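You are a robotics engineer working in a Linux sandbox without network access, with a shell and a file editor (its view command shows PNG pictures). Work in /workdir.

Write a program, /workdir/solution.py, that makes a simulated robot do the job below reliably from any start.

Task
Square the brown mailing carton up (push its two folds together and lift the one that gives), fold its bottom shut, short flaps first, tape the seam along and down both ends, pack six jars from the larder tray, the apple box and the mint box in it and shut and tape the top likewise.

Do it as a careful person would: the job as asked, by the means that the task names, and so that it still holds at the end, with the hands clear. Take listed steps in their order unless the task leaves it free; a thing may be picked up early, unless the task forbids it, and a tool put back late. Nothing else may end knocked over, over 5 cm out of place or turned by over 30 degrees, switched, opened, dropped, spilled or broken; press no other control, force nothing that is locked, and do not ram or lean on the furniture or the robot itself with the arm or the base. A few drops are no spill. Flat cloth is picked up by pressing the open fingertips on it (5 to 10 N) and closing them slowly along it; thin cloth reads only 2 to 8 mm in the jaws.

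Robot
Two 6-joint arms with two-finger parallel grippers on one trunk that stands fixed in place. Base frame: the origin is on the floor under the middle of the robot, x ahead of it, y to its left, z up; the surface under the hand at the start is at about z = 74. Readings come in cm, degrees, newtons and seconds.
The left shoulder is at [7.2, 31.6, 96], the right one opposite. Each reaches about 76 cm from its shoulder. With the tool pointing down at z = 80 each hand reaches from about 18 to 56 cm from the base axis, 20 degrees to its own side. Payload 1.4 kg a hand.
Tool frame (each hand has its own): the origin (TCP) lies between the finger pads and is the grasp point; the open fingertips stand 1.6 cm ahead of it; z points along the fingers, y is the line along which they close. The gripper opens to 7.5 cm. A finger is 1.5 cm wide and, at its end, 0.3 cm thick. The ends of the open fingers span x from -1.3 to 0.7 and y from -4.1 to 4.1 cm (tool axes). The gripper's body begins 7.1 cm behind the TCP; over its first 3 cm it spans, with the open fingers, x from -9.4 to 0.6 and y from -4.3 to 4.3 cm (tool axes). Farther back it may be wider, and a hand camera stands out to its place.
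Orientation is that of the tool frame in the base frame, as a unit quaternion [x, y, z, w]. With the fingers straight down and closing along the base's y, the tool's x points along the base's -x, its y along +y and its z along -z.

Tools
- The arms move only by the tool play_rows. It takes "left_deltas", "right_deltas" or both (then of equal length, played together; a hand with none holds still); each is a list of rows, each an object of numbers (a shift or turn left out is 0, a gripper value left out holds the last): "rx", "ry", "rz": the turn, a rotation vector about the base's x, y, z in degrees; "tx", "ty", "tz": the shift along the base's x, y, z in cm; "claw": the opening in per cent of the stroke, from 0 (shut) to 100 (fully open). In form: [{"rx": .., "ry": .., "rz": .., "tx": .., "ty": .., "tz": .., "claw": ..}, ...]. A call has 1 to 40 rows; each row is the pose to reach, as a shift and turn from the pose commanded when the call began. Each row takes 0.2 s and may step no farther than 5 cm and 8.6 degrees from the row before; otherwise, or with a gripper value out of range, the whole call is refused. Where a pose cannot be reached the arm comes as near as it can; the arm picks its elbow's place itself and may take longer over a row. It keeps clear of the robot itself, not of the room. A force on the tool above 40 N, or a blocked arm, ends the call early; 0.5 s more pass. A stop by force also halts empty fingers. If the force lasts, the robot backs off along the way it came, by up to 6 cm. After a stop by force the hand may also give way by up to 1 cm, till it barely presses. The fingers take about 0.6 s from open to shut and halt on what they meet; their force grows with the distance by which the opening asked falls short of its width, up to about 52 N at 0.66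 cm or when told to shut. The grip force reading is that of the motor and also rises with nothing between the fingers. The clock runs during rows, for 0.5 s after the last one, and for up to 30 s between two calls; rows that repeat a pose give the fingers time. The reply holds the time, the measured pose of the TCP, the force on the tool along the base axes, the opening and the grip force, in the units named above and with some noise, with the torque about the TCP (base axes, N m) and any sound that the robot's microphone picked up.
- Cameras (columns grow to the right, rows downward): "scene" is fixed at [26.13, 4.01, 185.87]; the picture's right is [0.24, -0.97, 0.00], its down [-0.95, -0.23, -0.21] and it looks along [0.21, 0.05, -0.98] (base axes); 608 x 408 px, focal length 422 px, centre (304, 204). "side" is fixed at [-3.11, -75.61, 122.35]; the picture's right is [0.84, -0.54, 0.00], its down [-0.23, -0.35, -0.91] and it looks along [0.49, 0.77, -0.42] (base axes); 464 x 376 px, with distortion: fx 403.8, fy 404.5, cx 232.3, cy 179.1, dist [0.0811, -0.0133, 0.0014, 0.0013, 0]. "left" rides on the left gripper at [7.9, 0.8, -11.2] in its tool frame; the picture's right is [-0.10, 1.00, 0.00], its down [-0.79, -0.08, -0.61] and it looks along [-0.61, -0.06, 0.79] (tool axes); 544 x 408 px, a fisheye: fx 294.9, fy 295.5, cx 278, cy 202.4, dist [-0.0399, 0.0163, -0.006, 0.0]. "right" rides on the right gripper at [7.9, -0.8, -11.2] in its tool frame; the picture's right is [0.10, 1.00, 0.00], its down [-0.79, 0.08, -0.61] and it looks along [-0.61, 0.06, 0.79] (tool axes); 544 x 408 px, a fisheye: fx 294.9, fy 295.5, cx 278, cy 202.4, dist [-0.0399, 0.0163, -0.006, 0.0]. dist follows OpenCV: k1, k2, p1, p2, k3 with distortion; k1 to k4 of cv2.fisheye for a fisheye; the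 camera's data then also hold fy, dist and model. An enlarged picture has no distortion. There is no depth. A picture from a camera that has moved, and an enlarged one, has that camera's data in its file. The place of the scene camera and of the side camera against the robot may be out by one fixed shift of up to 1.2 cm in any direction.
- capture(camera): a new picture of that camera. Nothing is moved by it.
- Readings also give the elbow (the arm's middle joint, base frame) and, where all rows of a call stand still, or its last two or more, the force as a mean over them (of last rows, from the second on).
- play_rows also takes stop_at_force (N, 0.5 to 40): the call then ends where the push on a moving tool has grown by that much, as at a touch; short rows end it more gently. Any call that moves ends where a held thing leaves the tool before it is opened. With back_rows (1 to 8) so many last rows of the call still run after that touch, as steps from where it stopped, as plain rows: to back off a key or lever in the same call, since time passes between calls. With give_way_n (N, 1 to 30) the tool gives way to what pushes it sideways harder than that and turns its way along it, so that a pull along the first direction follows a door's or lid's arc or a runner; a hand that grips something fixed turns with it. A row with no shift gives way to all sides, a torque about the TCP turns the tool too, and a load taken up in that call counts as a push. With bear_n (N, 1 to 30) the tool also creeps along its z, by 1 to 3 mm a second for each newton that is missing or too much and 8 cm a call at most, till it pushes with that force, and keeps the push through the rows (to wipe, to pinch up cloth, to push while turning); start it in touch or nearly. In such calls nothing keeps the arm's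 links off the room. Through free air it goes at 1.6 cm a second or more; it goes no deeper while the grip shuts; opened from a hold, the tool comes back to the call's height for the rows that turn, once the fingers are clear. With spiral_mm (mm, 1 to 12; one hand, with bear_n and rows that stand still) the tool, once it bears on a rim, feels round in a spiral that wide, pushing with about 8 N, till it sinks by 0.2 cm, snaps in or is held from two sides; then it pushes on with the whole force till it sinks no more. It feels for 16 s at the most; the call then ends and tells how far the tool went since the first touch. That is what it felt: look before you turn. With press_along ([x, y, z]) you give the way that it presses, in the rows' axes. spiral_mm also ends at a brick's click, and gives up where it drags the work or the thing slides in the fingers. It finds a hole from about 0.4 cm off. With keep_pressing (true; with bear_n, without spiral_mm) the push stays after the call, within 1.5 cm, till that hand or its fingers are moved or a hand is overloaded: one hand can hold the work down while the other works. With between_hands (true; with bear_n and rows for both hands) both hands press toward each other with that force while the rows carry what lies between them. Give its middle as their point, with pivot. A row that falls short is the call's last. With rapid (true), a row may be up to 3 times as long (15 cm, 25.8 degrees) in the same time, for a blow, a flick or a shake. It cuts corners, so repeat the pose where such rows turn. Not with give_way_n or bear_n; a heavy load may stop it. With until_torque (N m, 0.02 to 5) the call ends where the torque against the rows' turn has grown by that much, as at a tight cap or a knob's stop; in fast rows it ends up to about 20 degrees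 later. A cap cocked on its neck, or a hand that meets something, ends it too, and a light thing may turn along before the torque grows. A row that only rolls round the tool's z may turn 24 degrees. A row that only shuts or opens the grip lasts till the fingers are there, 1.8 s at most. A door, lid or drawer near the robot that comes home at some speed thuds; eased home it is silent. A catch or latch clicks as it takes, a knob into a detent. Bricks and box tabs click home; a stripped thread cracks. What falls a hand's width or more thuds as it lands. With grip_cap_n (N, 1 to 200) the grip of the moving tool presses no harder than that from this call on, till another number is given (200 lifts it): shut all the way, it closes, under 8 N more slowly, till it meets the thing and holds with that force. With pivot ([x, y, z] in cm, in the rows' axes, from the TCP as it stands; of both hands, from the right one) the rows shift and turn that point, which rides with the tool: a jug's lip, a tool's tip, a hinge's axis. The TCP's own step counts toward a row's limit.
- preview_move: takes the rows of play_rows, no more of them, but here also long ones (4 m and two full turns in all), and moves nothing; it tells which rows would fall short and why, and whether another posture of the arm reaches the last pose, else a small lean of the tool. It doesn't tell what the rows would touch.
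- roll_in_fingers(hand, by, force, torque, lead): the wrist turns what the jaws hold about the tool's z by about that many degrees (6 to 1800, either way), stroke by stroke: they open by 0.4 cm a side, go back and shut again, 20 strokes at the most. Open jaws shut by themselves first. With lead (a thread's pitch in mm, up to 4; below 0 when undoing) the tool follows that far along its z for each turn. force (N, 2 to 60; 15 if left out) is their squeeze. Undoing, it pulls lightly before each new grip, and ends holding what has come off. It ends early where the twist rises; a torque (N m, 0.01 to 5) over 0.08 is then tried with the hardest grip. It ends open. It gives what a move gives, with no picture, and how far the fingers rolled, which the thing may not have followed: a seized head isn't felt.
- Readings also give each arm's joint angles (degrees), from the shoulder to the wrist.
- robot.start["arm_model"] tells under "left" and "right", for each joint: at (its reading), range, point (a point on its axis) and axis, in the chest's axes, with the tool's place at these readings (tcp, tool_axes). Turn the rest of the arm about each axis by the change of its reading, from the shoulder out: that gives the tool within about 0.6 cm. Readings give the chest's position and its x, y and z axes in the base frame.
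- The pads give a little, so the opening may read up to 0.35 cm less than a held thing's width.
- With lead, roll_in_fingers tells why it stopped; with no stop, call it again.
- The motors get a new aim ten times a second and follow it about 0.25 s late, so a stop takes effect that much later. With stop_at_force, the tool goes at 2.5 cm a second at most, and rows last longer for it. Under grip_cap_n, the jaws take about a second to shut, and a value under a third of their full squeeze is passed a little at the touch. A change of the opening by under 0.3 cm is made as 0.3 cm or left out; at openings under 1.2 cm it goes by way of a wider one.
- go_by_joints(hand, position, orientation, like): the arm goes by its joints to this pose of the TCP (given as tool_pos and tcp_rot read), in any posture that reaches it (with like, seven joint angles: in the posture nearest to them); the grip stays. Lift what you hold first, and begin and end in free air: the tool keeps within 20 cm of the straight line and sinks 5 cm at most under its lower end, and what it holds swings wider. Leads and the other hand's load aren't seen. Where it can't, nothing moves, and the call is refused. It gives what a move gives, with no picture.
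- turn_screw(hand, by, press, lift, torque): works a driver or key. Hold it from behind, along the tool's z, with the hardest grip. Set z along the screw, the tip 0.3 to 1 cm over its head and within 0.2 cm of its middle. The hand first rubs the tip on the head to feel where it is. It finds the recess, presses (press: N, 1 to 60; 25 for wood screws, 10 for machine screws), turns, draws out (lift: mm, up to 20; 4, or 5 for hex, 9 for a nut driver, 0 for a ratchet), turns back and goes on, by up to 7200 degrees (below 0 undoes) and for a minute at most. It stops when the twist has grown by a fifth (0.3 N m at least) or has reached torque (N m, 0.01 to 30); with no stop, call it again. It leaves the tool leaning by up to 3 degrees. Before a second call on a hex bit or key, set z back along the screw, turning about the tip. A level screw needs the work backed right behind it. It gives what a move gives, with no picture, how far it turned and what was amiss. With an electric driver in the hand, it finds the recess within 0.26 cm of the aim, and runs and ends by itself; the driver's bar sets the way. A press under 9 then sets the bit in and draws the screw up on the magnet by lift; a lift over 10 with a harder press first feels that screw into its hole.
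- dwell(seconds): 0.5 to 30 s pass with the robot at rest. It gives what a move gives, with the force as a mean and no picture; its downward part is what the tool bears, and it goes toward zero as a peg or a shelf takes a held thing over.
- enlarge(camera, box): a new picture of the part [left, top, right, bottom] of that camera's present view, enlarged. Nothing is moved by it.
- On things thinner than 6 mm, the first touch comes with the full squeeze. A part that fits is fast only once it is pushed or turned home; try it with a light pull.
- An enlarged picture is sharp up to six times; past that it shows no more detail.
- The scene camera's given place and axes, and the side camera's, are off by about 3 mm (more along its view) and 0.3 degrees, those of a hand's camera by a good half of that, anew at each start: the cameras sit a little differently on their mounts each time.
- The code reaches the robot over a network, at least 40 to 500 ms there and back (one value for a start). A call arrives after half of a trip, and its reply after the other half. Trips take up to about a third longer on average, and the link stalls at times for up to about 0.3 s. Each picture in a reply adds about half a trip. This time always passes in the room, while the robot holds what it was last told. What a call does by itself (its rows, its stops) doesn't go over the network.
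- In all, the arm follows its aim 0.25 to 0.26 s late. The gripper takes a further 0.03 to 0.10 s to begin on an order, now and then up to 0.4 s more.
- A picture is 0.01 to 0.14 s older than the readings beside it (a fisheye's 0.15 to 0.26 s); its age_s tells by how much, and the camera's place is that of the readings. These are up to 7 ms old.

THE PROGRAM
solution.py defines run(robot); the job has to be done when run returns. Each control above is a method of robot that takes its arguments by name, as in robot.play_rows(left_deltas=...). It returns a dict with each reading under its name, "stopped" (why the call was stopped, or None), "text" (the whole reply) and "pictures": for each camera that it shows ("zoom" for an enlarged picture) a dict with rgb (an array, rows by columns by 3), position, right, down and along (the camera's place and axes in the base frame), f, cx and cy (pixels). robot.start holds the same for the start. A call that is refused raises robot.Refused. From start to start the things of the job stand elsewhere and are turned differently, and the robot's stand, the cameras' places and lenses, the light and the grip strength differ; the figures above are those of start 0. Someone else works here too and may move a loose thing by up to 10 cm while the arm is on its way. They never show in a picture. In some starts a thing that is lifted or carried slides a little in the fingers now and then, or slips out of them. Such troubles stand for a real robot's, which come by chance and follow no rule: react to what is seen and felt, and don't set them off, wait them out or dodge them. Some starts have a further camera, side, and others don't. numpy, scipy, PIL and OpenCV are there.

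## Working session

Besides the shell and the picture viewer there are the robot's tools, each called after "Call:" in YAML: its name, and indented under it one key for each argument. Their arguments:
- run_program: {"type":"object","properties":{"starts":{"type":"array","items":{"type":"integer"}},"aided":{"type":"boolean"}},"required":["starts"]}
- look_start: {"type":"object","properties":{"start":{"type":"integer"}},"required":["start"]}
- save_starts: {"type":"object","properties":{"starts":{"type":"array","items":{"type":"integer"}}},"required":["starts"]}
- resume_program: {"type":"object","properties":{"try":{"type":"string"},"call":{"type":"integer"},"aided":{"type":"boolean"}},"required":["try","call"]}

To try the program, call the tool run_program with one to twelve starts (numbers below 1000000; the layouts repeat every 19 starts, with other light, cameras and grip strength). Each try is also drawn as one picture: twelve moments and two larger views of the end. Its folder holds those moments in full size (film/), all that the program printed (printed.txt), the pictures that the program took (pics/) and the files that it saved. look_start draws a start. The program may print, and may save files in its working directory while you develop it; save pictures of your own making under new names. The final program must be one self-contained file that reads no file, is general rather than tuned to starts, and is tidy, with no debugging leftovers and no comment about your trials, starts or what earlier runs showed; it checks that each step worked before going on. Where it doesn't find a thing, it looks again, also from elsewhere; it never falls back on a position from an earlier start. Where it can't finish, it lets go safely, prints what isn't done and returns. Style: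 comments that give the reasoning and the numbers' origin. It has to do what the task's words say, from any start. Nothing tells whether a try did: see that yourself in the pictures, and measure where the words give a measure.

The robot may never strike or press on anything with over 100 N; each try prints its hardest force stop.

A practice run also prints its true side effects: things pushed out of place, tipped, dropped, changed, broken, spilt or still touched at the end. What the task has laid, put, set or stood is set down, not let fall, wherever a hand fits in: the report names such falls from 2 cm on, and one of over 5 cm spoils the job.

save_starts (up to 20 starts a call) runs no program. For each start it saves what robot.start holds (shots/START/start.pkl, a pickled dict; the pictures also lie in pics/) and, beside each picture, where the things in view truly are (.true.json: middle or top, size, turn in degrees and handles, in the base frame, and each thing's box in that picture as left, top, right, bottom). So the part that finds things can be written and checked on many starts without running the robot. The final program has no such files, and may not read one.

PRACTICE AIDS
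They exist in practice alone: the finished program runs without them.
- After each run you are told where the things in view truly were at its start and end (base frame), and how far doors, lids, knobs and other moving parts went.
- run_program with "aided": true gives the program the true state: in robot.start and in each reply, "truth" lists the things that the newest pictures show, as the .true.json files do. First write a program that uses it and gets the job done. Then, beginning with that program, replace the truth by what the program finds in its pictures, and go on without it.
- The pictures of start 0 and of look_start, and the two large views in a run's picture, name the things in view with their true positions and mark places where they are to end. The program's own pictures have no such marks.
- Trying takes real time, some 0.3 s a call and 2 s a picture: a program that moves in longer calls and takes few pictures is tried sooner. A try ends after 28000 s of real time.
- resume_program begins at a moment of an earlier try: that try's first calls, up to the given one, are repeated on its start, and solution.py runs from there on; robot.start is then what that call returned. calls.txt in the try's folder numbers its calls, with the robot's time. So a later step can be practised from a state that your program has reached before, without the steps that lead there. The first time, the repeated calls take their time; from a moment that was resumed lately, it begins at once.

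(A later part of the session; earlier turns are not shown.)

```bash
cd /workdir && cat src/dev.py build.sh exp/all.py log.sh last.sh
```

```text
# ---- dev helpers
FLUSH=1
import pickle, os, time, sys, io
np.set_printoptions(precision=2, suppress=True, linewidth=200)
NCALL = [0]; LAST = {}
_call = Rig.call
def _counted(self, name, **a):
    r = _call(self, name, **a)
    NCALL[0] += 1
    if r.get('stopped'): print('  [%d] %s STOPPED: %s' % (NCALL[0], name, r['stopped'][:90]))
    if name == 'play_rows':
        for l in r['text'].split('\n'):
            if l.split(':')[0].split('_')[0] not in ('left','right','time','chest position','chest axes') and l.strip() and 'joints allow' not in l and not l.startswith('stop'): print('  [%d] |' % NCALL[0], l[:300])
    if 'truth' in r:
        Rig.truth = r['truth']
        for x in Rig.truth: LAST[x['name']] = x
    if 'time' in r: Rig.time = r['time']
    with open('states.pkl', 'ab') as f: pickle.dump((NCALL[0], _plain(self.arms), Rig.truth), f)
    return r
Rig.call = _counted
Rig.truth = []; Rig.time = 0
_play = Rig.play
def _checked(self, tracks, **o):
    for s, tr in tracks.items():
        rooms = [self.arms[s].room(p, f) for p, c, f in tr]
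        if min(rooms) < 0.5:
            k = int(np.argmin(rooms)); print('  [%d] LIMIT %s room %.1f at row %d/%d' % (NCALL[0] + 1, s, rooms[k], k, len(tr)), tr[k][0].p, self.arms[s].joints_for(tr[k][0], tr[k][2]).round(0))
    return _play(self, tracks, **o)
Rig.play = _checked
def show(rig, tag, sides=SIDES):
    for s in sides:
        a = rig.arms[s]
        print('[%d] %s %s aim' % (NCALL[0], tag, s[0]), a.aim.p.round(1), 'err', a.at.p - a.aim.p, rotvec(a.at.R @ a.aim.R.T).round(1), 'F', a.force.round(0), 'gap', a.gap, 'q', a.q.round(0).astype(int))
def truth(name, t=None):
    return [x for x in (t or Rig.truth) if x['name'] == name]
def tshow(tag=''):
    o = []
    for x in Rig.truth:
        n = x['name'].replace('brown mailing carton', 'C')
        if 'now' in x: o.append('%s=%.0f' % (n[2:].replace(' flap','').replace(' bottom','B').replace(' top','T').replace(' wall','W'), x['now']))
        elif n in ('C', 'red tape gun'): o.append('%s %s yaw %.0f tilt %s' % (n, x['centre'], x['yaw'], x.get('tilt')))
    print('[%d] T %s:' % (NCALL[0], tag), '; '.join(sorted(o)))
def save(name, v):
    cv2.imwrite(name + '.png', cv2.cvtColor(v.rgb if isinstance(v, View) else v, cv2.COLOR_RGB2BGR))
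NSNAP = [0]
def snap(rig, p, half=22, cams=('scene', 'side'), tag=''):
    for cam in cams:
        if cam in SIDES: z = rig.look(cam)
        elif cam == 'scene': z = rig.close_up(np.array(p, float), half)
        else:
            v = getattr(rig, 'sideview', None)
            if v is None: continue
            c = v.pixel(p); h = half * v.f[0] / np.linalg.norm(v.pose.p - p)
            H, W = v.rgb.shape[:2]
            hw, hh = min(h * W / H, W / 2), min(h, H / 2)
            c = np.clip(c, [hw, hh], [W - hw, H - hh])
            z = rig.zoom(cam, [c[0] - hw, c[1] - hh, c[0] + hw, c[1] + hh])
        save('s%02d_%s_%s' % (NSNAP[0], tag, cam), z); NSNAP[0] += 1
    tshow(tag)
def _plain(o):
    if isinstance(o, (Pose, View, Arm, ArmModel, Rig, Job)) or type(o).__module__ == Pose.__module__ and hasattr(o, '__dict__') and not isinstance(o, type):
        return ('__obj__', type(o).__name__, {k: _plain(v) for k, v in o.__dict__.items() if k not in ('robot', 'left', 'right') or not isinstance(o, Rig)})
    if isinstance(o, dict): return {k: _plain(v) for k, v in o.items()}
    if isinstance(o, list): return [_plain(v) for v in o]
    if isinstance(o, tuple): return tuple(_plain(v) for v in o)
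    return o
def _live(o):
    if isinstance(o, tuple) and len(o) == 3 and isinstance(o[0], str) and o[0] == '__obj__':
        c = globals()[o[1]]; x = c.__new__(c); x.__dict__.update({k: _live(v) for k, v in o[2].items()}); return x
    if isinstance(o, dict): return {k: _live(v) for k, v in o.items()}
    if isinstance(o, list): return [_live(v) for v in o]
    if isinstance(o, tuple): return tuple(_live(v) for v in o)
    return o
def checkpoint(job, name):
    job.rig.call('dwell', seconds=0.5)
    job.truth_ = Rig.truth
    pickle.dump((NCALL[0], _plain(job)), open('ck_%s.pkl' % name, 'wb'))
    print('CHECKPOINT', name, 'call', NCALL[0], 'time', Rig.time)
def begin(robot, run=None, name=None, at=None):
    if run is None:
        job = Job(robot)
        if 'side' in robot.start['pictures']: job.rig.sideview = View(robot.start['pictures']['side'])
        return job
    NCALL[0], o = pickle.load(open('/workdir/runs/%s/ck_%s.pkl' % (run, name), 'rb'))
    job = _live(o); rig = job.rig
    rig.robot = robot; rig.left, rig.right = rig.arms['left'], rig.arms['right']
    for a in rig.arms.values():
        a.__dict__.setdefault('adrift',True); a.__dict__.setdefault('held',np.zeros((0,4)))
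        if not hasattr(a,'push'): a.load, a.contact, a.push, a.lag = (np.zeros(3), 0.0), TIP, np.zeros(3), np.zeros(6)
    if not hasattr(rig,'obstacles'): rig.obstacles={"bench": Block(Pose((50, 0, TABLE - 20)), (200, 300, 40)),"stand": Block(Pose((0, 0, 80)), (32, 86, 8))}
    Rig.truth = getattr(job, 'truth_', None) or robot.start.get('truth', [])
    if at:
        with open('/workdir/runs/%s/states.pkl' % at[0], 'rb') as f:
            while NCALL[0] != at[1] or f.tell() == 0: NCALL[0], arms, Rig.truth = pickle.load(f)
        rig.arms = _live(arms); rig.left, rig.right = rig.arms['left'], rig.arms['right']
    for x in Rig.truth: LAST[x['name']] = x
    return job
def jacobian(side, q):
    T0 = arm_frames(side, q)[-1]; J = np.zeros((6, 6))
    for k in range(6):
        d = np.zeros(6); d[k] = 0.01; T = arm_frames(side, q + d)[-1]
        J[:, k] = np.r_[(T.p - T0.p) / 100, np.radians(rotvec(T.R @ T0.R.T))] / math.radians(0.01)
    return J

def tframe():
    t = truth('brown mailing carton inside')[0]
    return place(t['top'][0], t['top'][1], t['yaw'] + 90) @ Pose((4.2, -7.5, 0))
def theta():
    w = [x['now'] if 'back' not in x['name'] else 180 - x['now'] for x in Rig.truth if 'wall' in x['name']]
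    return round(w[0], 1) if w else None
def tbox():
    """true frame of the carton: origin at the middle of the front wall's inner face; x to the top flaps, y to the left fold"""
    t = truth('brown mailing carton')[0]
    return place(t['centre'][0], t['centre'][1], t['yaw'] + 90)
def tgun():
    t = LAST.get('red tape gun') or dict(centre=[53.1,-31.4,76.9], yaw=15.0)
    return place(t['centre'][0], t['centre'][1], t['yaw'], t['centre'][2]) @ Pose((-2.33, -1.62, 0))
def wrench(arm):
    """outside force and torque (about TCP, base axes) from the motors' lag"""
    return np.linalg.solve(jacobian(arm.side, arm.q).T, -arm.lag / ArmModel.SOFT)
def tall(*words):
    for x in Rig.truth:
        if any(w in x['name'] for w in words): print('   ', {k: v for k, v in x.items() if k != 'box'})
def tstand():
    """true frame of the standing carton: on the table, x = long axis toward near-left"""
    t = truth('brown mailing carton')[0]; h = 135 + wrap(t['yaw'] - 135, 180)
    return place(*t['centre'][:2], h) @ Pose((0, -7.68 if t['centre'][2] > 83 else 7.68, 0))
def flaps(which='bottom'):
    return ' '.join('%s=%.0f' % (x['name'].split()[3][0].upper(), x['now']) for x in sorted(Rig.truth, key=lambda x: x['name']) if which + ' flap' in x['name'])
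def arm_balls(side, pose, gap):
    sh, el, pi, ce, _ = arm_frames(side, solve_arm(side, pose)[0])
    return np.vstack([placed(pose, hand_shape(gap)), chain(sh, el, 3.6), chain(el, pi, 3.4), chain(pi, ce, 3.6)])
def apart(a, b):
    return np.min(np.linalg.norm(a[:, None, :3] - b[None, :, :3], axis=-1) - a[:, None, 3] - b[None, :, 3])
def flap_block(S, out, half, z, a):
    side = np.cross(EZ, out); F = Pose(half * out + z * EZ, np.column_stack([out, side, EZ])).turned(side, -a)
    return Block(S @ F @ Pose((0.17, 0, 3.75)), (0.35, 14.4 if half > 10 else 22, 7.5))
_play2 = Rig.play
def _apart(self, tracks, **o):
    n = len(next(iter(tracks.values()))); worst = (99, 0)
    for k in range(n):
        e = {s: tracks[s][k][:2] if s in tracks else (a.aim, a.claw) for s, a in self.arms.items()}
        worst = min(worst, (apart(*[arm_balls(s, p, c * .075) for s, (p, c) in e.items()]), k))
    if worst[0] < 0.3: print('  [%d] LIMIT arms apart %.1f at row %d/%d' % (NCALL[0] + 1, *worst, n))
    return _play2(self, tracks, **o)
if os.environ.get('DRY'): Rig.play = _apart

# ---- whole-job helpers
DRY=bool(os.environ.get('DRY')); AIDED=[True]; NSEE=[0]
def _note(self,*w): print('[%d] %.0fs'%(NCALL[0],Rig.time),*[x.round(2) if isinstance(x,np.ndarray) else round(x,2) if isinstance(x,float) else x for x in w])
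Bench.note=_note
C_='brown mailing carton'
def tcarton(height):
    """true pose and flap angles of the standing / upright carton (None where unknown)"""
    T={x['name'][len(C_)+1:]:x for x in Rig.truth if x['name'].startswith(C_)}
    up=height==ON_BOTTOM; which='top' if up else 'bottom'
    names=['left','right']+(['front','back'] if up else ['back','front'])
    ang=[T[n+' '+which+' flap']['now'] if n+' '+which+' flap' in T else None for n in names]
    if '' in T:
        t=T['']; h=135+wrap(t['yaw']-135,180); return place(*t['centre'][:2],h)@Pose((0,7.68 if t['centre'][2]<83 else -7.68,0)),ang
    for k,n in enumerate(names):
        t=T.get(n+' '+which+' flap')
        if t:
            h=135+wrap(heading(t['axis'])+90*(k<2)-135,180); return place(*t['pivot'][:2],h)@Pose(-FACING[k]*(HALF_LONG if k<2 else HALF_WIDE)),ang
    return None,ang
def logsee(job,kind,middle,guess):
    rig=job.rig; v=rig.close_up(middle,24); NSEE[0]+=1
    cv2.imwrite('see%03d_%s.png'%(NCALL[0],kind),v.rgb[...,::-1])
    pickle.dump(dict(view=_plain({k:x for k,x in v.__dict__.items() if k!='rgb'}),kind=kind,guess=_plain(guess),truth=Rig.truth,off=job.off,arms=_plain(rig.arms),things=_plain(job.things)),open('see%03d_%s.pkl'%(NCALL[0],kind),'wb'))
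def _see_flat(self):
    if not DRY:
        logsee(self,'flat',self.flat.p,self.flat); g=self.flat; self.flat=(tbox()@Pose((0,-7.55,0))).shifted(self.off); d=g.inv()@self.flat
        self.note('flat moved',d.p[:2],heading(d.R[:,0]),'at',self.flat.p[:2],heading(self.flat.R[:,0]))
    self.things['carton']=flat_block(self.flat)
def _see_tube(self,angle):
    if not DRY:
        logsee(self,'tube',self.flat(0,7,7),(self.flat,angle)); g=self.flat; self.flat=(tbox()@Pose((0,-7.55,0))).shifted(self.off); d=g.inv()@self.flat; angle=theta() or angle
        self.note('tube moved',d.p[:2],heading(d.R[:,0]),'theta',angle)
    self.things['carton']=Carton(lying_pose(self.flat).shifted(-WIDE*math.cos(math.radians(angle))*self.flat.R[:,1]),ON_FLAPS); return angle
def _see_carton(self):
    c=self.carton
    if DRY: return
    logsee(self,'carton',c.pose(0,0,c.height),c); P,ang=tcarton(c.height)
    if P is not None: d=c.pose.inv()@P.shifted(self.off); c.pose=P.shifted(self.off)
    c.angles=[a if b is None else b for a,b in zip(c.angles,ang)]
    self.note('carton moved',*((d.p[:2],round(heading(d.R[:,0]),1)) if P is not None else ('?',)),'at',c.pose.p[:2].round(1),round(heading(c.pose.R[:,0])),'flaps',[None if a is None else round(a) for a in ang],'th',theta(),'F',self.rig.left.force.round(0),self.rig.right.force.round(0))
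if not hasattr(Job,'see_flat'): Job.see_flat,Job.see_tube,Job.see_carton=_see_flat,_see_tube,_see_carton
_refind=Bench.refind; _search=Bench.search
def tthing(job,thing):
    n={'gun':'red tape gun'}.get(thing.name,'jar' if thing.name.startswith('jar') else thing.name); o=[]
    for t in truth(n):
        P=place(*t['centre'][:2],t['yaw'],t['centre'][2]).shifted(job.off)
        o.append(P@Pose((-2.33,-1.62,0)) if thing.name=='gun' else P.shifted(t['size'][2]/2*EZ))
    return min(o,key=lambda P:P.gap(thing.pose)[0],default=None)
def _search2(self,thing,view,half):
    r=_search(self,thing,view,half); P=tthing(self,thing) if AIDED[0] else None
    cv2.imwrite('find%03d.png'%NCALL[0],view.rgb[...,::-1])
    pickle.dump(dict(view=_plain({k:x for k,x in view.__dict__.items() if k!='rgb'}),thing=_plain(thing),true=_plain(P),things=_plain(self.things)),open('find%03d.pkl'%NCALL[0],'wb'))
    self.note('search',thing.name,view.model or 'scene','NONE' if r is None else ('moved',(r.p-thing.pose.p)[:2].round(2)),'' if r is None or P is None else ('err',(r.p-P.p).round(2),round(wrap(heading(r.R[:,0])-heading(P.R[:,0]),180),1)))
    return r
Bench.search=_search2
STAGES=['survey','plan','clear_gun','square','stand','fold','tape','turn_over','pack','fold','tape','return_gun']
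def stages(robot,first=0,last=99,run=None):
    AIDED[0]='truth' in robot.start
    job=begin(robot,run,str(first-1)) if run else begin(robot)
    for k in range(first,min(last+1,len(STAGES))):
        print('=====',k,STAGES[k],'call',NCALL[0],'t %.0f'%Rig.time); t0=time.process_time()
        try: getattr(job,STAGES[k])()
        except Failed as e:
            print('FAILED',STAGES[k],e)
            if not DRY: snap(job.rig,vec(42,-4,82),half=30)
            return job
        if k==0 and not DRY:
            job.off=np.zeros(3)
            if AIDED[0]: job.off=job.flat.p-(tbox()@Pose((0,-7.55,0))).p
            print('corner',job.corner,'off',job.off,{n:(t.pose.p[:2].round(1).tolist(),round(heading(t.pose.R[:,0]))) for n,t in job.things.items() if isinstance(t,Thing)})
        if k in (1,2): print(*['%s (%.1f %.1f %.0f)'%(n,*p.p[:2],heading(p.R[:,0])) for n in ('flat','lane','standing','upright','parking') for p in [getattr(job,n,None)] if p],'cpu %.0f'%(time.process_time()-t0))
        if not DRY: checkpoint(job,str(k))
    return job
#!/bin/bash
# build.sh exp/file.py : dev build
cd /workdir; cat src/[a-z]_*.py src/dev.py $1 > solution.py; python3 -m py_compile solution.py
def run(robot):
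    stages(robot)
#!/bin/bash
# log.sh run [from-stage-regex] [n]
grep -v "^CHECK\|^corner\|moved \[ *-\?0\. \+-\?0\. *\]" runs/$1/printed.txt | sed 's/array(//g; s/play_rows STOPPED: stopped in//; s/np.float64//g; s/carton moved/C/; s/the force on the tool //; s/ F \[.*//' | cut -c1-150 | sed -n "/${2:-=====}/,\$p" | head -${3:-150}
#!/bin/bash
# last.sh [cols] [width] [glob]: montage of the snaps of the newest run
d=$(ls -d /workdir/runs/* | sort | tail -1); python3 /workdir/mont.py /workdir/v.png ${1:-3} ${2:-464} $d/${3:-s[0-9]*}.png; echo $d
```

```bash
cd /workdir && cat src/c_see.py src/c_things.py src/d_calib.py; cat dryall.py
```

```text
# ---------------------------------------------------------------- perception

def blur(a, sigma):
    return cv2.GaussianBlur(a, (0, 0), sigma)


def disc(radius):
    n = 2 * max(1, int(round(radius))) + 1
    return cv2.getStructuringElement(cv2.MORPH_ELLIPSE, (n, n))


def pick(image, px, mode=cv2.INTER_LINEAR):
    """The image's values at an array of pixels of any shape."""
    flat = np.ascontiguousarray(px, np.float32).reshape(-1, 2)
    n = len(flat)
    flat = np.pad(flat, ((0, -n % 1024), (0, 0))).reshape(-1, 1024, 2)
    out = cv2.remap(image, flat, None, mode)
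    return out.reshape((-1,) + image.shape[2:])[:n].reshape(px.shape[:-1] + image.shape[2:])


def sample(view, pts, mask=None):
    """Colours of base-frame points in a view, and which of them it shows."""
    px = view.pixel(pts)
    if mask is None:
        mask = np.pad(np.ones(np.subtract(view.rgb.shape[:2], 4), np.uint8), 2)
    seen = (pick(mask, px, cv2.INTER_NEAREST) > 0) & ((pts - view.pose.p) @ view.pose.R[:, 2] > 1)
    return pick(view.rgb, px).astype(np.float32), seen


def grid(frame, xs, ys, res):
    """Points of a frame's x-y plane laid out as a map: x up, y to the left."""
    X, Y = np.meshgrid(np.arange(xs[1], xs[0], -res), np.arange(ys[1], ys[0], -res), indexing="ij")
    return frame(np.stack([X, Y, np.zeros_like(X)], -1))


class BenchMap(View):
    """Enlarged scene pictures joined into one that looks straight down from the scene camera's place."""
    RES = 0.15
    XS, YS = (12.0, 88.0), (-72.0, 68.0)

    def __init__(self, tiles):
        self.points = grid(Pose((0, 0, TABLE)), self.XS, self.YS, self.RES)
        total, weight = 0.0, 0.0
        for tile in tiles:
            colours, seen = sample(tile, self.points)
            w = cv2.distanceTransform(seen.astype(np.uint8), cv2.DIST_L2, 3)
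            total, weight = total + colours * w[..., None], weight + w
        self.seen = weight > 0
        eye = tiles[0].pose.p
        View.__init__(self, dict(
            rgb=(total / np.maximum(weight, 1e-3)[..., None]).round().astype(np.uint8), position=eye,
            right=-EY, down=-EX, along=-EZ, f=(eye[2] - TABLE) / self.RES,
            cx=(self.YS[1] - eye[1]) / self.RES + 0.5, cy=(self.XS[1] - eye[0]) / self.RES + 0.5))


def map_bench(rig):
    """Covers the bench with enlarged scene pictures of about 0.13 cm a pixel."""
    scene = rig.look("scene")
    height, width = scene.rgb.shape[:2]
    px = scene.pixel(grid(Pose((0, 0, TABLE)), (18, 80), (-64, 58), 3.0)).reshape(-1, 2)
    px = px[np.all((px > 0) & (px < (width, height)), axis=1)]
    size = np.minimum(1.0, 0.13 * scene.f[0] / (scene.pose.p[2] - TABLE)) * vec(width, height)
    low, high = px.min(0), px.max(0)
    steps = [np.linspace(low[k], max(low[k], high[k] - size[k]), 1 + math.ceil(max(0, high[k] - low[k] - size[k]) / (size[k] - 6)))
             for k in (0, 1)]
    tiles = []
    for u in steps[0]:
        for v in steps[1]:
            corner = np.minimum(vec(u, v), vec(width, height) - size)
            if np.all((px >= corner) & (px <= corner + size), axis=1).sum() > 3:
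                tiles.append(rig.zoom("scene", [*corner, *(corner + size)]))
    return BenchMap(tiles)


def place(x, y, yaw, z=TABLE):
    return Pose((x, y, z), rot(EZ, yaw))


def log_colours(rgb):
    """Logarithms, so that a step between two colours is as strong in dim light as in bright."""
    return np.log(np.asarray(rgb, np.float32) + 8)


def find_flat_carton(bench):
    """The flat carton's frame (x toward its top flaps, y toward its left fold) by its outline, creases and two slots."""
    res, best = 0.2, (-np.inf, None)

    def score_map(frame, half):
        pts = grid(frame, (-half, half), (-half - 6, half + 6), res)
        img = blur(log_colours(sample(bench, pts)[0]), 0.8)
        across, along = (np.minimum(np.linalg.norm(g, axis=-1), 0.06) for g in np.gradient(img, axis=(0, 1)))
        grey = img.mean(-1)
        slot = np.clip(np.minimum(np.roll(grey, 4, 1), np.roll(grey, -4, 1)) - grey, 0, 0.4)
        crease = np.clip(np.minimum(np.roll(grey, 4, 0), np.roll(grey, -4, 0)) - grey, -0.05, 0.08)

        def line(image, x, y, dx, dy):
            mean = cv2.blur(image, (max(1, round(dy / res)), max(1, round(dx / res))))
            return ndimage.shift(mean, (x / res, y / res), order=0)

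        total = 0.0
        for s in (-1, 1):
            total = (total + np.log(0.01 + line(across, s * FLAT_WIDE / 2, 0, 0, FLAT_LONG - 2))
                     + np.log(0.01 + line(along, 0, s * FLAT_LONG / 2, FLAT_WIDE - 2, 0))
                     + np.log(0.03 + line(slot, s * 8.7, FLAT_LONG / 2 - WIDE - 0.1, 6, 0))
                     + np.log(0.07 + line(crease, s * DEEP / 2, 0, 0, FLAT_LONG - 2)))
        k = np.unravel_index(np.argmax(total), total.shape)
        return total[k], Pose(pts[k], frame.R)

    for yaw in np.arange(-40, 40.1, 2.0):
        best = max(best, score_map(place(43, 0, yaw, TABLE + 1.1), 36), key=lambda b: b[0])
    rough = best[1]
    for turn in np.arange(-1.5, 1.6, 0.5):
        best = max(best, score_map(rough.turned(EZ, turn), 16), key=lambda b: b[0])
    return place(*best[1].p[:2], heading(best[1].R[:, 0])), best[0]


# Jars and boxes have their origin in the middle of their top; the gun has it at the front of its handle, x toward the roller.
JAR_RADIUS, JAR_HEIGHT, LID_HEIGHT, TRAY_FLOOR = 2.5, 6.6, 1.3, 0.4
BOX = vec(5.6, 3.4, 7.2)
GUN_Z, HUB, ROLLER, ROLLER_RADIUS = 2.9, vec(5.9, 2.5, 0), vec(16.45, -3.4, 0), 1.2


def drum(middle, radius, low, high):
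    a = np.linspace(0, 2 * np.pi, 28, endpoint=False)
    return np.vstack([np.column_stack([radius * np.cos(a), radius * np.sin(a), np.full_like(a, z)]) for z in (low, high)]) + middle


def brick(low, high):
    return np.array(list(itertools.product(*(np.linspace(a, b, 3) for a, b in zip(low, high)))))


LID_SOLIDS = [drum((0, 0, 0), JAR_RADIUS - 0.1, -LID_HEIGHT, 0)]
BOX_SOLIDS = [brick(BOX * (-0.5, -0.5, -1), BOX * (0.5, 0.5, 0))]
GUN_SOLIDS = [drum(HUB, 3.75, 2.4, 2.5), np.vstack([brick((-13, -1.1, -0.8), (0, 1.1, 0.8)), brick((-13, -0.6, -1.3), (0, 0.6, 1.3))])]


def tints(view):
    """Red over green and green over blue, as logarithms and counted from the colour that the bench has in this camera."""
    c = blur(log_colours(view.rgb), 0.7)
    return c[..., 0] - c[..., 1] - view.wood[0], c[..., 1] - c[..., 2] - view.wood[1]


def wood_tint(colours):
    c = log_colours(colours).reshape(-1, 3)
    return np.median(c[:, :2] - c[:, 1:], axis=0)


def likeness(view, colour):
    """From 0 to 1. Against the wood, red reads (0.6, -0.25), green (-0.5, 0.05), and lids and tape (0.2, 0.45)."""
    a, b = tints(view)
    margins = {"red": (a - b - 0.42, a - 0.2), "green": (-0.27 - a, b + 0.22), "gold": (1.3 * (b - 0.2), 0.3 - a + b)}[colour]
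    return np.clip(0.5 + 2.5 * np.minimum(*margins), 0, 1)


def outline(view, points, n=48):
    """Evenly spread pixels on the outline of a convex solid, with the outward directions."""
    hull = cv2.convexHull(view.pixel(points).astype(np.float32))[:, 0]
    edges = np.roll(hull, -1, 0) - hull
    lengths = np.linalg.norm(edges, axis=1) + 1e-6
    ends = np.cumsum(lengths)
    along = (np.arange(n) + 0.5) / n * ends[-1]
    k = np.searchsorted(ends, along)
    way = edges[k] / lengths[k, None]
    return hull[k] + way * (along - ends[k] + lengths[k])[:, None], way[:, ::-1] * (1, -1)


def cm_in_pixels(view, point):
    return view.f[0] / ((point - view.pose.p) @ view.pose.R[:, 2] if not view.model else np.linalg.norm(point - view.pose.p))


def outline_score(view, image, solids, pose, reach):
    """How much more of a colour lies just inside than just outside the solids' outlines (1 at best)."""
    px, out = (np.vstack(v) for v in zip(*(outline(view, pose(solid)) for solid in solids)))
    steps = reach * cm_in_pixels(view, pose.p) * vec(-1, -0.6, -0.25, 0.25, 0.6, 1)
    at = px + steps[:, None, None] * out
    values = ndimage.map_coordinates(image, [at[..., 1], at[..., 0]], order=1)
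    return values[:3].mean() - values[3:].mean()


def nudged(pose, v):
    """The pose moved over the bench by v[:2] and turned by v[2] tenths of a radian."""
    return pose.shifted(vec(v[0], v[1], 0)).turned(EZ, 5.73 * v[2]) if len(v) > 2 else pose.shifted(vec(*v, 0))


def climb(score, pose, step, freedoms=3):
    """The best pose near this one, and its score."""
    first = np.vstack([np.zeros(freedoms), step * np.eye(freedoms)])
    best = optimize.minimize(lambda v: -score(nudged(pose, v)), first[0], method="Nelder-Mead",
                             options=dict(initial_simplex=first, xatol=0.04 * step, fatol=1e-3))
    return nudged(pose, best.x), -best.fun


def fit_outline(view, image, solids, guesses, freedoms=3):
    wide, fine = (functools.partial(outline_score, view, image, solids, reach=r) for r in (1.0, 0.35))
    fits = [climb(fine, climb(wide, g, 0.7, freedoms)[0], 0.25, freedoms) for g in sorted(guesses, key=wide)[-3:]]
    return max(fits, key=lambda f: f[1])


def blobs(view, image, z, middle, half, radius):
    """Places at a height where a colour fills a disc of this radius, the fullest first."""
    res = 0.25
    pts = grid(Pose((*middle[:2], z)), (-half, half), (-half, half), res)
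    ahead = (pts - view.pose.p) @ view.pose.R[:, 2] > 1
    flat = pick(image, view.pixel(pts)) * ahead
    kernel = disc(radius / res).astype(np.float32)
    filled = blur(cv2.filter2D(flat, -1, kernel / kernel.sum()), 3)
    found = []
    while filled.max() > 0.45 and len(found) < 24:
        k = np.unravel_index(filled.argmax(), filled.shape)
        found.append(pts[k])
        filled[np.linalg.norm(pts - pts[k], axis=-1) < max(2 * radius, 3.5)] = 0
    return found


def distinct(fits, least):
    """The poses of those fits that score well enough, the best first, each place once."""
    kept = []
    for pose, score in sorted(fits, key=lambda f: -f[1]):
        if score > least and all(pose.gap(k)[0] > 3 for k in kept):
            kept.append(pose)
    return kept


def find_jars(view, middle, half, floor=TRAY_FLOOR):
    image = likeness(view, "gold")
    spots = blobs(view, image, TABLE + floor + JAR_HEIGHT, middle, half, 2.1)
    return distinct([fit_outline(view, image, LID_SOLIDS, [Pose(p)], 2) for p in spots], 0.4)


def find_boxes(view, colour, middle, half, floor=0.0, gun=None):
    image, fits = likeness(view, colour), []
    for solid in GUN_SOLIDS if gun else ():
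        # The gun is as red as the apple box.
        grown = solid + 0.5 * np.sign(solid - solid.mean(0))
        cv2.fillConvexPoly(image, cv2.convexHull(np.clip(view.pixel(gun(grown)), -9999, 9999).astype(np.int32)), 0)
    for p in blobs(view, image, TABLE + floor + BOX[2], middle, half, 1.5):
        # The blob may be the top or a side, which shows nearer to the camera.
        away = unit(vec(*(p - view.pose.p)[:2], 0))
        guesses = [Pose(p + d * away, rot(EZ, yaw)) for d in (0, 1.5, 3) for yaw in range(0, 180, 15)]
        fits.append(fit_outline(view, image, BOX_SOLIDS, guesses))
    return distinct(fits, 0.36)


def find_gun(view, middle, half):
    image = likeness(view, "red")
    fits = []
    for p in blobs(view, image, TABLE + GUN_Z + 2.5, middle, half, 3.3):
        guesses = [Pose(p - 2.5 * EZ, rot(EZ, yaw)) @ Pose(-HUB) for yaw in range(0, 360, 4)]
        fits.append(fit_outline(view, image, GUN_SOLIDS, guesses))
    return next(iter(distinct(fits, 0.42)), None)


def find_bench_edges(bench):
    """The x of the bench's front edge and the y of its right end: the floor is greyer than the wood."""
    wood = tints(bench)[1] > -0.14
    edges = []
    for axis, band in ((0, np.abs(bench.points[..., 1]) < 45), (1, np.abs(bench.points[..., 0] - 55) < 14)):
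        votes = np.where(band & bench.seen, np.where(wood, 1.0, -1.0), 0.0).sum(1 - axis)
        edges.append(np.take(bench.points, np.argmax(np.cumsum(votes)), axis)[0, axis])
    return edges


# --------------------------------------------------------------- calibration

def grain(rgb, valid, sigma):
    """The wood's pattern without light and shade: a band pass, scaled to even contrast."""
    g, k = log_colours(rgb.mean(-1)), valid.astype(np.float32)
    d = (blur(g * k, sigma) / (blur(k, sigma) + 1e-4) - blur(g * k, 3 * sigma) / (blur(k, 3 * sigma) + 1e-4)) * k
    return d / np.sqrt(blur(d * d, 5 * sigma) / (blur(k, 5 * sigma) + 1e-3) + 0.006 ** 2)


def beside_fingers(view):
    """Mask of a hand picture without the black gripper and the lens's dark corners."""
    dark = cv2.morphologyEx((view.rgb.max(-1) < 60).astype(np.uint8), cv2.MORPH_OPEN, np.ones((7, 7), np.uint8))
    mask = 1 - cv2.dilate(dark, np.ones((15, 15), np.uint8))
    mask[300:] = mask[:3] = mask[:, :3] = mask[:, -3:] = 0
    return mask


def locate_camera(bench, bare, view, pivot):
    """A hand camera's true pose, found by laying its picture of the bench over the map; None if they don't match."""
    res, first = bench.RES, view.pose
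    col, row = bench.pixel(vec(*(first.p + 10 * first.R[:, 2])[:2], TABLE)).astype(int)
    part = (slice(max(row - 200, 0), row + 200), slice(max(col - 200, 0), col + 200))
    pts, rgb, known = bench.points[part], bench.rgb[part].astype(np.float32), bare[part]
    near = np.linalg.norm(pts[..., :2] - first.p[:2], axis=-1) < 1.3 * (first.p[2] - TABLE)
    mask = beside_fingers(view)

    # The error is mostly a turn about the fingertips: try each yaw, and let a shift stand in for the tilt.
    wood, best = np.pad(grain(rgb[::2, ::2], known[::2, ::2], 1.0), 14), (-np.inf, None)
    for yaw in np.arange(-9, 9.1, 1.5):
        view.pose = first.turned(EZ, yaw, pivot)
        colours, seen = sample(view, pts[::2, ::2], mask)
        match = cv2.matchTemplate(wood, grain(colours, seen & near[::2, ::2], 1.0), cv2.TM_CCORR)
        shift = (14 - np.array(np.unravel_index(match.argmax(), match.shape))) * 2 * res
        best = max(best, (match.max(), view.pose.shifted(vec(*shift, 0))), key=lambda b: b[0])
    view.pose = best[1]

    # Gauss-Newton on all six freedoms; places that don't correlate (things, shadows) lose their weight.
    for sigma, skip, rounds in ((1.5, 2, 8), (1.0, 2, 6), (1.2, 1, 5)):
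        p, k, n = pts[::skip, ::skip], known[::skip, ::skip], near[::skip, ::skip]
        a = grain(rgb[::skip, ::skip], k, sigma)
        for _ in range(rounds):
            colours, seen = sample(view, p, mask)
            b = grain(colours, seen & n & k, sigma)
            use = cv2.erode((seen & n & k).astype(np.uint8), np.ones((5, 5), np.uint8)) > 0
            alike = (blur(a * b, 8 * sigma) / np.sqrt(blur(a * a, 8 * sigma) * blur(b * b, 8 * sigma) + 1e-3))[use]
            if use.sum() < 1000:
                return None
            weight = np.clip(alike, 0, 1) ** 3 / (1 + (a - b)[use] ** 2)
            slope = -np.stack(np.gradient((a + b) / 2), -1)[use] / (res * skip)
            ray = p[use] - view.pose.p
            normal = np.column_stack([slope, -(slope * ray[:, :2]).sum(1) / ray[:, 2]])
            J = np.hstack([normal, np.radians(np.cross(ray, normal))])
            change = 1.3 * np.linalg.solve(J.T @ (J * weight[:, None]) + np.eye(6), J.T @ (weight * (b - a)[use]))
            view.pose = Pose(view.pose.p + change[:3], from_rotvec(change[3:]) @ view.pose.R)
    good = (alike > 0.6).sum() > 8000 and np.abs(change).max() < 0.04
    return view.pose if good else None


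def fit_arms(shots, nadir):
    """Both arms' models and the map's scale from (side, joints, read tool pose, read camera pose, true camera pose)."""
    def misfits(x):
        models = {s: ArmModel(s, ArmModel.USUAL + x[14 * k:14 * k + 14] * ArmModel.SPREAD) for k, s in enumerate(SIDES)}
        rows = []
        for side, q, read, camera, found in shots:
            guess = models[side].true_pose(q, read) @ models[side].mount @ read.inv() @ camera
            place_ = nadir + (1 + 0.006 * x[28]) * (guess.p - nadir)
            rows.append(np.r_[(found.p - place_) / 0.07, rotvec(found.R @ guess.R.T) / 0.15])
        return models, np.array(rows)

    x = np.zeros(29)
    for loss in ("linear", "cauchy"):
        x = optimize.least_squares(lambda v: np.r_[misfits(v)[1].ravel(), v], x, loss=loss, f_scale=2.5, max_nfev=8).x
    models, rows = misfits(x)
    return models, 0.006 * x[28], np.sqrt((rows ** 2).mean(1))


# Looks for the left arm (the right one mirrors them): place, heading, lean, and turns about the tool's x and z.
CALIBRATION_LOOKS = (((38, 44, 96), 45, 15, 10, 0), ((52, 36, 94), -25, 25, -15, -20), ((54, 20, 93), 10, 15, 15, -35),
                     ((46, 16, 95), -45, 25, 0, 15), ((32, 18, 91), -10, 0, -15, -45), ((30, 30, 97), 0, 20, 20, 55),
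                     ((44, 40, 92), 15, 5, -20, 50), ((28, 44, 93), 50, 5, 0, -40))


def calibrate(rig, bench, bare):
    """The motors' readings are some degrees off: measure both arms against the scene camera's map."""
    shots, wood = [], {s: [] for s in SIDES}
    for rise in (0.0, 2.5):
        for (x, y, z), yaw, lean, swing, roll in CALIBRATION_LOOKS:
            goals = {}
            for side in SIDES:
                s = hand_sign(side)
                goals[side] = Pose((x - rise, s * y, z + rise), down(s * yaw, lean) @ rot(EX, s * swing) @ rot(EZ, s * roll))
            rig.move(**goals, step=4.5, turn=8.2, hold=1)
            for side, arm in rig.arms.items():
                view = rig.look(side)
                camera = arm.read @ (arm.at @ arm.model.mount).inv() @ view.pose
                found = locate_camera(bench, bare, view, arm.at.p)
                if found is not None:
                    shots.append((side, arm.q, arm.read, camera, found))
                    points = bench.points[bare][::40]
                    colours, seen = sample(view, points, beside_fingers(view))
                    wood[side].append(bench.wood + wood_tint(colours[seen]) - wood_tint(sample(bench, points[seen])[0]))
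        models, scale, misfit = fit_arms(shots, vec(*bench.pose.p[:2], TABLE))
        good = [sum(shot[0] == side and m < 2.5 for shot, m in zip(shots, misfit)) for side in SIDES]
        if min(good) >= 4:
            break
    else:
        raise Failed("the hand cameras could not be matched with the scene camera")
    for side, arm in rig.arms.items():
        arm.refit(models[side])
        rig.wood[side] = np.median(wood[side], axis=0)
    # A map that came out too large was taken from lower down than the camera's data say.
    rig.scene_drop = (bench.pose.p[2] - TABLE) * scale / (1 + scale)
    bench.pose = bench.pose.shifted(-rig.scene_drop * EZ)
"""kinematic dry run of the whole job on layout N: python3 dryall.py N [v]"""
import runpy, pickle, os, sys, json, numpy as np, glob, io, contextlib
from scipy.spatial.transform import Rotation
os.environ['DRY']='1'; os.makedirs('/tmp/dry', exist_ok=True)
G = runpy.run_path('/workdir/solution.py'); G = G['run'].__globals__; globals().update({k:v for k,v in G.items() if not k.startswith('__')})
N=int(sys.argv[1]); V=len(sys.argv)>2
LAY={0:(19,36.5),1:(29,21.5),2:(24,26.5),3:(24,26.5),4:(29,21.5),5:(29,41.5),6:(24,21.5),7:(19,26.5),11:(19,26.5),8:(14,26.5),9:(34,31.5),10:(19,31.5),18:(19,31.5),12:(19,36.5),16:(19,36.5),13:(24,36.5),14:(24,41.5),15:(24,41.5),17:(24,31.5)}
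S = pickle.load(open(f'/workdir/shots/{N}/start.pkl', 'rb')); S.pop('truth',None)
D={}; JARS=set()
for f in glob.glob(f'/workdir/shots/{N}/pics/*.true.json'):
    for t in json.load(open(f))['things']:
        if t['name']=='jar': JARS.add(tuple(t['centre']))
        else: D[t['name']]=t
class Mock:
    class Refused(Exception): pass
    start = S; width=0.35
    def __init__(s): s.t = 0; s.claw=dict(left=100,right=100); s.w=dict(left=0,right=0); s.told={k:Pose(S[k+'_tool_pos'],Rotation.from_quat(S[k+'_tcp_rot']).as_matrix()) for k in SIDES}
    def reply(s):
        r = dict(stopped=None, text='heard: rip snap', time=s.t, pictures={})
        for k in SIDES:
            p = s.told[k]; q = solve_arm(k, p)[0]
            r.update({k+'_joint angles': np.insert(q, 2, 0), k+'_tool_pos': p.p, k+'_tcp_rot': Rotation.from_matrix(p.R).as_quat(), k+'_ft_force': [0,0,7], k+'_moment': [0,0,0], k+'_finger_gap': max(s.claw[k]*.075,s.w[k]), k+'_finger_force': 0})
        return r
    def play_rows(s, **a):
        for k in SIDES:
            rows = a.get(k+'_deltas')
            if not rows: continue
            p0 = last = s.told[k]; assert len(rows) <= 40
            for r in rows:
                p = Pose(p0.p + [r['tx'], r['ty'], r['tz']], from_rotvec([r['rx'], r['ry'], r['rz']]) @ p0.R)
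                d, an = last.gap(p); assert d <= 5 and an <= 8.6, (d, an); assert 0<=r['claw']<=100; last = p
            s.told[k] = last; s.claw[k] = r['claw']; n = len(rows)
            if r['claw']>0: s.w[k]=0
            elif 'grip_cap_n' in a: s.w[k]=.35 if a['grip_cap_n']==20 else s.width
        s.t += 0.2*n + 0.7
        return s.reply()
    def dwell(s, seconds): s.t += seconds; return s.reply()
m = Mock()
def survey(self):
    self.rig.move(**PARK, step=4.5, turn=8.2); e,ty=LAY[N]; self.corner=vec(e,ty-92); T=self.things
    T['card']=Block(Pose((e+57,0,TABLE)),(10,200,70)); c=D['brown mailing carton']
    self.flat=place(*c['centre'][:2],c['yaw']+90)@Pose((0,-7.55,0)); T['carton']=flat_block(self.flat)
    T['gun']=Thing('gun',place(e+26+N%3-1,ty-60+N%4-1.5,(N*7)%30-11,TABLE+GUN_Z),GUN_BALLS,3.7,vec(4,1.5,0),2.2)
    for k,p in enumerate(sorted(JARS)): T['jar %d'%k]=Thing('jar %d'%k,Pose((*p[:2],81)),JAR_BALLS,1.5,vec(0,0,-3.3),5)
    T['tray']=Block(Pose((e+25.5,ty,TABLE+.7)),(25.8,18.4,1.4))
    for n in BOXES: T[n]=Thing(n,place(*D[n]['centre'][:2],D[n]['yaw'],81.2),BOX_BALLS,.5,vec(0,0,-3.6),3.4)
Bench.survey=survey; Bench.refind=lambda *a:0
_j=Thing.jaws
CUR=['']
def jaws(s,g): m.width=_j(s,g); CUR[0]=s.name; return m.width
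Thing.jaws=jaws
_p=G['_play']; import traceback
def play(self,tracks,**o):
    fr=[f for f in traceback.extract_stack() if 'solution' in f.filename and f.name not in ('move','<lambda>')]; where='%s:%d'%(fr[-1].name,fr[-1].lineno)+(' <%s:%d'%(fr[-2].name,fr[-2].lineno) if len(fr)>1 else '')
    n=len(next(iter(tracks.values()))); worst={}
    for k in range(n):
        B={s:a.shape(*tracks[s][k][:2]) if s in tracks else a.shape() for s,a in self.arms.items()}
        for s in tracks:
            c={name:t.distance(B[s]) for name,t in self.obstacles.items()}; c['arm']=Balls(B['left']).distance(B['right']); c['room']=self.arms[s].room(tracks[s][k][0],tracks[s][k][2])/2
            for name,v in c.items(): worst[s[0],name]=min(worst.get((s[0],name),99),v)
    free=fr[-1].name in ('travel','pack_one') or 'pack_one' in where and fr[-1].name=='let_go'
    bad={k:round(float(v),1) for k,v in worst.items() if v<(0.0 if free or k[1] not in ('carton','bench') else -2.5) and not (fr[-1].name in ('take','let_go') and k[1]==CUR[0])}
    if bad: print('  LIMIT [%d]'%G['NCALL'][0],where,bad)
    return _p(self,tracks,**o)
Rig.play=play; Rig.call=lambda self,name,**a:(G['NCALL'].__setitem__(0,G['NCALL'][0]+1),G['_call'](self,name,**a))[1]
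os.chdir('/tmp/dry'); buf = io.StringIO()
try:
    with contextlib.redirect_stdout(buf): G['run'](m)
finally:
    L = [l for l in buf.getvalue().split('\n') if l and (V or any(w in l for w in ('LIMIT','FAILED','margins','park','nearer')))]
    print('LAYOUT',N,LAY[N],'time %.0f calls %d'%(m.t,G['NCALL'][0])); print('\n'.join(L[:200 if V else 30]))
```

View /workdir/start0/pics/000_scene.png

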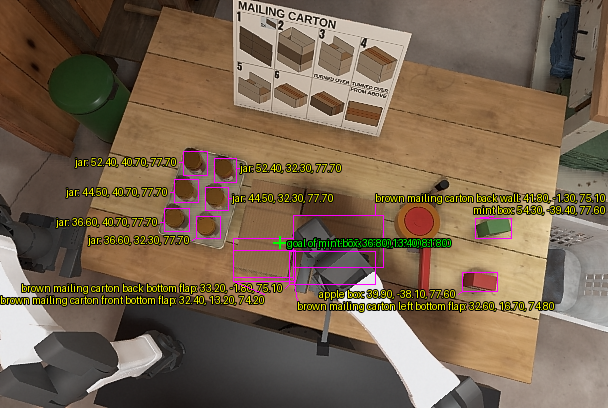

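```bash
cd /workdir && ./log.sh 055_start19 "===== 4" 60; cat exp/flip.py; cat sv.py
```

```text
===== 4 stand call 90 t 179
[100] 210s C [0.22 0.36] -0.0 at [41.6 -6.1] 130 flaps [None, 0, None, 0] th 89.3
===== 5 fold call 101 t 212
[107] 228s C [0.85 0.07] -0.0 at [41.  -5.5] 130 flaps [0, 60, 0, 0] th 88.3
[113] 246s C [-1.34 -0.05] -0.0 at [41.9 -6.5] 130 flaps [57, 60, 0, 0] th 87.7
[117] 255s C [ 0.22 -0.04] -1.0 at [41.8 -6.3] 129 flaps [98, 91, 0, 0] th 87.7
  [120] | the right forearm leant on something, up to 5 N
[121] 262s C [ 0.14 -0.15] 2.0 at [41.8 -6.1] 131 flaps [99, 92, 51, 0] th 87.9
[124] 270s C [ 0.14 -0.14] 1.0 at [41.8 -5.9] 132 flaps [90, 90, 90, -1] th 88.2
[130] 280s C [-0.07 -0.07] 0.0 at [41.9 -5.9] 132 flaps [90, 90, 90, -1] th 88.2
[134] 288s C [ 0.13 -1.06] 0.0 at [42.6 -5.1] 132 flaps [90, 90, 90, 39] th 88.2
===== 6 tape call 138 t 296
[140] 302s search gun fisheye ('moved', [-0.17, -0.37])) ('err', [-0.1 ,  0.06,  0.  ]), 1.1)
[145] 310s C [-0.03  0.56] 0.0 at [42.2 -5.5] 132 flaps [90, None, 90, 90] th 88.1
[148] 319s roller [-13.4   -0.14  -4.78]
  [149] | heard: rip
[149] 320s roller [-12.32   0.05  -5.02]
  [150] | heard: rip
[150] 323s roller [-11.99   0.05  -0.78]
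[151] 326s roller [-10.18  -0.24   1.98]
  [152] | heard: rip
[152] 328s roller [-10.11   0.32   0.88]
  [153] | heard: rip, rip
[153] 331s roller [-3.01  0.05  0.83]
  [158] | heard: rip, rip, rip
[158] 342s roller [10.06  0.23  0.84]
[159] 346s roller [13.39 -0.24 -1.01]
  [160] | heard: rip
[160] 347s roller [12.05  0.27 -0.65]
  [161] | heard: rip
[161] 350s roller [12.02  0.22 -4.92]
[162] 351s roller [12.05  0.3  -4.99]
  [163] | heard: snap
[163] 353s roller [12.34  0.1  -4.82]
[164] 355s roller [16.26 -0.34 -4.7 ]
[167] 364s roller [-6.26  0.14  6.04]
[173] 380s C [-0.09  0.2 ] 1.0 at [42.1 -5.7] 133 flaps [None, None, None, 90] th 88.1
===== 7 turn_over call 174 t 382
[191] 421s C [ 2.73 -1.14] -7.0 at [39.7  1.9] 111 flaps [34, 1, None, None] th 88.1
===== 8 pack call 192 t 423
[194] 425s search jar 0 fisheye ('moved', [ 0.07, -0.  ])) ('err', [0.01, 0.1 , 0.  ]), -90.0)
[206] 451s packed jar 0 [8.  4.5 7.6]
[208] 454s search jar 5 fisheye ('moved', [ 0.02, -0.03])) ('err', [0.02, 0.14, 0.  ]), -81.0)
[213] 462s C [7.3  0.14] -6.0 at [37.   8.7] 105 flaps [76, None, 0, None] th 88.1
[220] 481s packed jar 5 [ 3.3 -4.7  7.6]
[222] 486s search jar 1 fisheye ('moved', [-0.02, -0.01])) ('err', [-0.13,  0.04,  0.  ]), -81.0)
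[227] 494s C [1.73 0.05] 5.0 at [36.5 10.4] 110 flaps [76, None, 0, None] th 88.1
[234] 511s packed jar 1 [ 8.2 -1.6  7.6]
[236] 514s search jar 4 fisheye ('moved', [-0.32, -0.07])) ('err', [-0.38,  0.05,  0.  ]), 81.0)
[241] 522s C [ 0.06 -0.13] 0.0 at [36.6 10.5] 110 flaps [114, None, -1, None] th 88.1
  [244]  row 2 (left hand): changed by as much as was asked; the c
  [245]  row 6 (left hand): passed its limit at 44 N (the readings
[248] 538s packed jar 4 [2.8 1.9 7.6]
[250] 541s search jar 3 fisheye ('moved', [-0.01,  0.02])) ('err', [-0.06,  0.04,  0.  ]), 81.0)
  [258]  row 3 (left hand): changed by as much as was asked; the c
  [259]  row 8 (left hand): passed its limit at 48 N (the readings
[262] 568s packed jar 3 [-1.9 -2.1  7.6]
[264] 572s search jar 2 fisheye ('moved', [0.08, 0.06])) ('err', [0.09, 0.18, 0.  ]), -90.0)
  [271]  row 7 (left hand): passed its limit at 44 N (the readings
  [272]  row 1 (left hand): changed by as much as was asked; the c
def park_gun(rig,H):
    R=rig.right; P=H@GRIP_B
    rig.move(right=[Pose((42,-40,104),P.toward(R.aim,.5).R),P.shifted(12*EZ),P.shifted(.8*EZ)],step=2.5)
    R.load=(np.zeros(3),0); R.contact=TIP
    rig.move(right=P,step=.5); rig.move(right=P,claw=60,hold=2); rig.move(right=[P.shifted(12*EZ),Pose((42,-40,95),down(0,20))])
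def spin(S):
    c={x['name'].split('carton')[-1].strip():S.inv()(x['centre']) for x in Rig.truth if 'carton' in x['name'] and 'centre' in x}
    for w in ('left','right','front','back'):
        if w+' wall' in c and w+' top flap' in c:
            d=c[w+' wall']-c[w+' top flap']; return round(math.degrees(math.atan2(-d[1],d[2])))
    return {k:v.round(1) for k,v in c.items()}
def flip(rig,job,S,y0=1.5,z0=9.0,f=7):
    L,R=rig.left,rig.right; END=vec(0,0,1.6); L.contact=R.contact=END; hd=heading(S.R[:,0])
    def poses(t,z,out=0,y=y0):
        return dict(left=tip_at(S(11.35+out,y,z),down(hd+180,65)@rot(EZ,85-185*t),END),right=tip_at(S(-11.35-out,y,z),down(84,65)@rot(EZ,20+50*t),END))
    def tr(tag):
        print(NCALL[0],tag,'spin',spin(S.shifted(-job.off)),*[(S.inv()(a.at(END))).round(1) for a in (L,R)],*[(S.R.T@a.force).round(0) for a in (L,R)])
    push=dict(left=-f*S.R[:,0],right=f*S.R[:,0])
    b=poses(0,z0,1.5); a={s:p.shifted(-6*p.R[:,2]+3*EZ) for s,p in b.items()}
    rig.move(**{s:[a[s],b[s]] for s in SIDES},claw=0); tr('near')
    rig.move(**poses(0,z0),step=.6); rig.move(**poses(0,z0),push=push,rows=4,hold=1); tr('pinched')
    rig.move(**poses(0,14),step=1); tr('lifted')
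    for t0,t1 in ((0,.25),(.25,.5),(.5,.75),(.75,1)):
        P=[poses(t,14) for t in np.linspace(t0,t1,8)[1:]]
        rig.move(**{s:[p[s] for p in P] for s in SIDES},turn=8.2); tr('t %.2f'%t1)
    snap(rig,S(0,0,12),half=22)
    rig.move(**poses(1,8.6),step=.8); tr('down')
    rig.move(**poses(1,8.6,.3),push=0,rows=3); rig.move(**poses(1,9,3)); tr('off')
    snap(rig,S(0,0,12),half=22)
"""sv.py run lo hi [q] : tips, forces and the carton's truth"""
exec(open('/workdir/off.py').read())
run,lo,hi=sys.argv[1],int(sys.argv[2]),int(sys.argv[3])
with open(f'/workdir/runs/{run}/states.pkl','rb') as f:
    while True:
        try: n,arms,T=pickle.load(f)
        except EOFError: break
        if not lo<=n<=hi: continue
        arms=_live(arms); o=[]
        for s,a in arms.items():
            if len(sys.argv)>4:
                if s[0] in sys.argv[4]: o.append('%s at %s aim %s q %s g%.2f F%s'%(s[0],a.at.p.round(1),a.aim.p.round(1),a.q.round(0),a.gap,a.force.round(0)))
            else: o.append('%s %s F%s'%(s[0],a.at(a.contact).round(1),a.force.round(0)))
        C={x['name'][len(C_)+1:]:x for x in T if x['name'].startswith(C_)}
        print(n,*o,'|',*(['%s y%.0f t%.0f'%(C['']['centre'],C['']['yaw'],C['']['tilt'])] if '' in C else []),*['%s=%.0f'%(k[0]+k.split()[1][0].upper(),x['now']) for k,x in sorted(C.items()) if 'now' in x and 'flap' in k and (len(sys.argv)>4 or 'top' in k)])
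```

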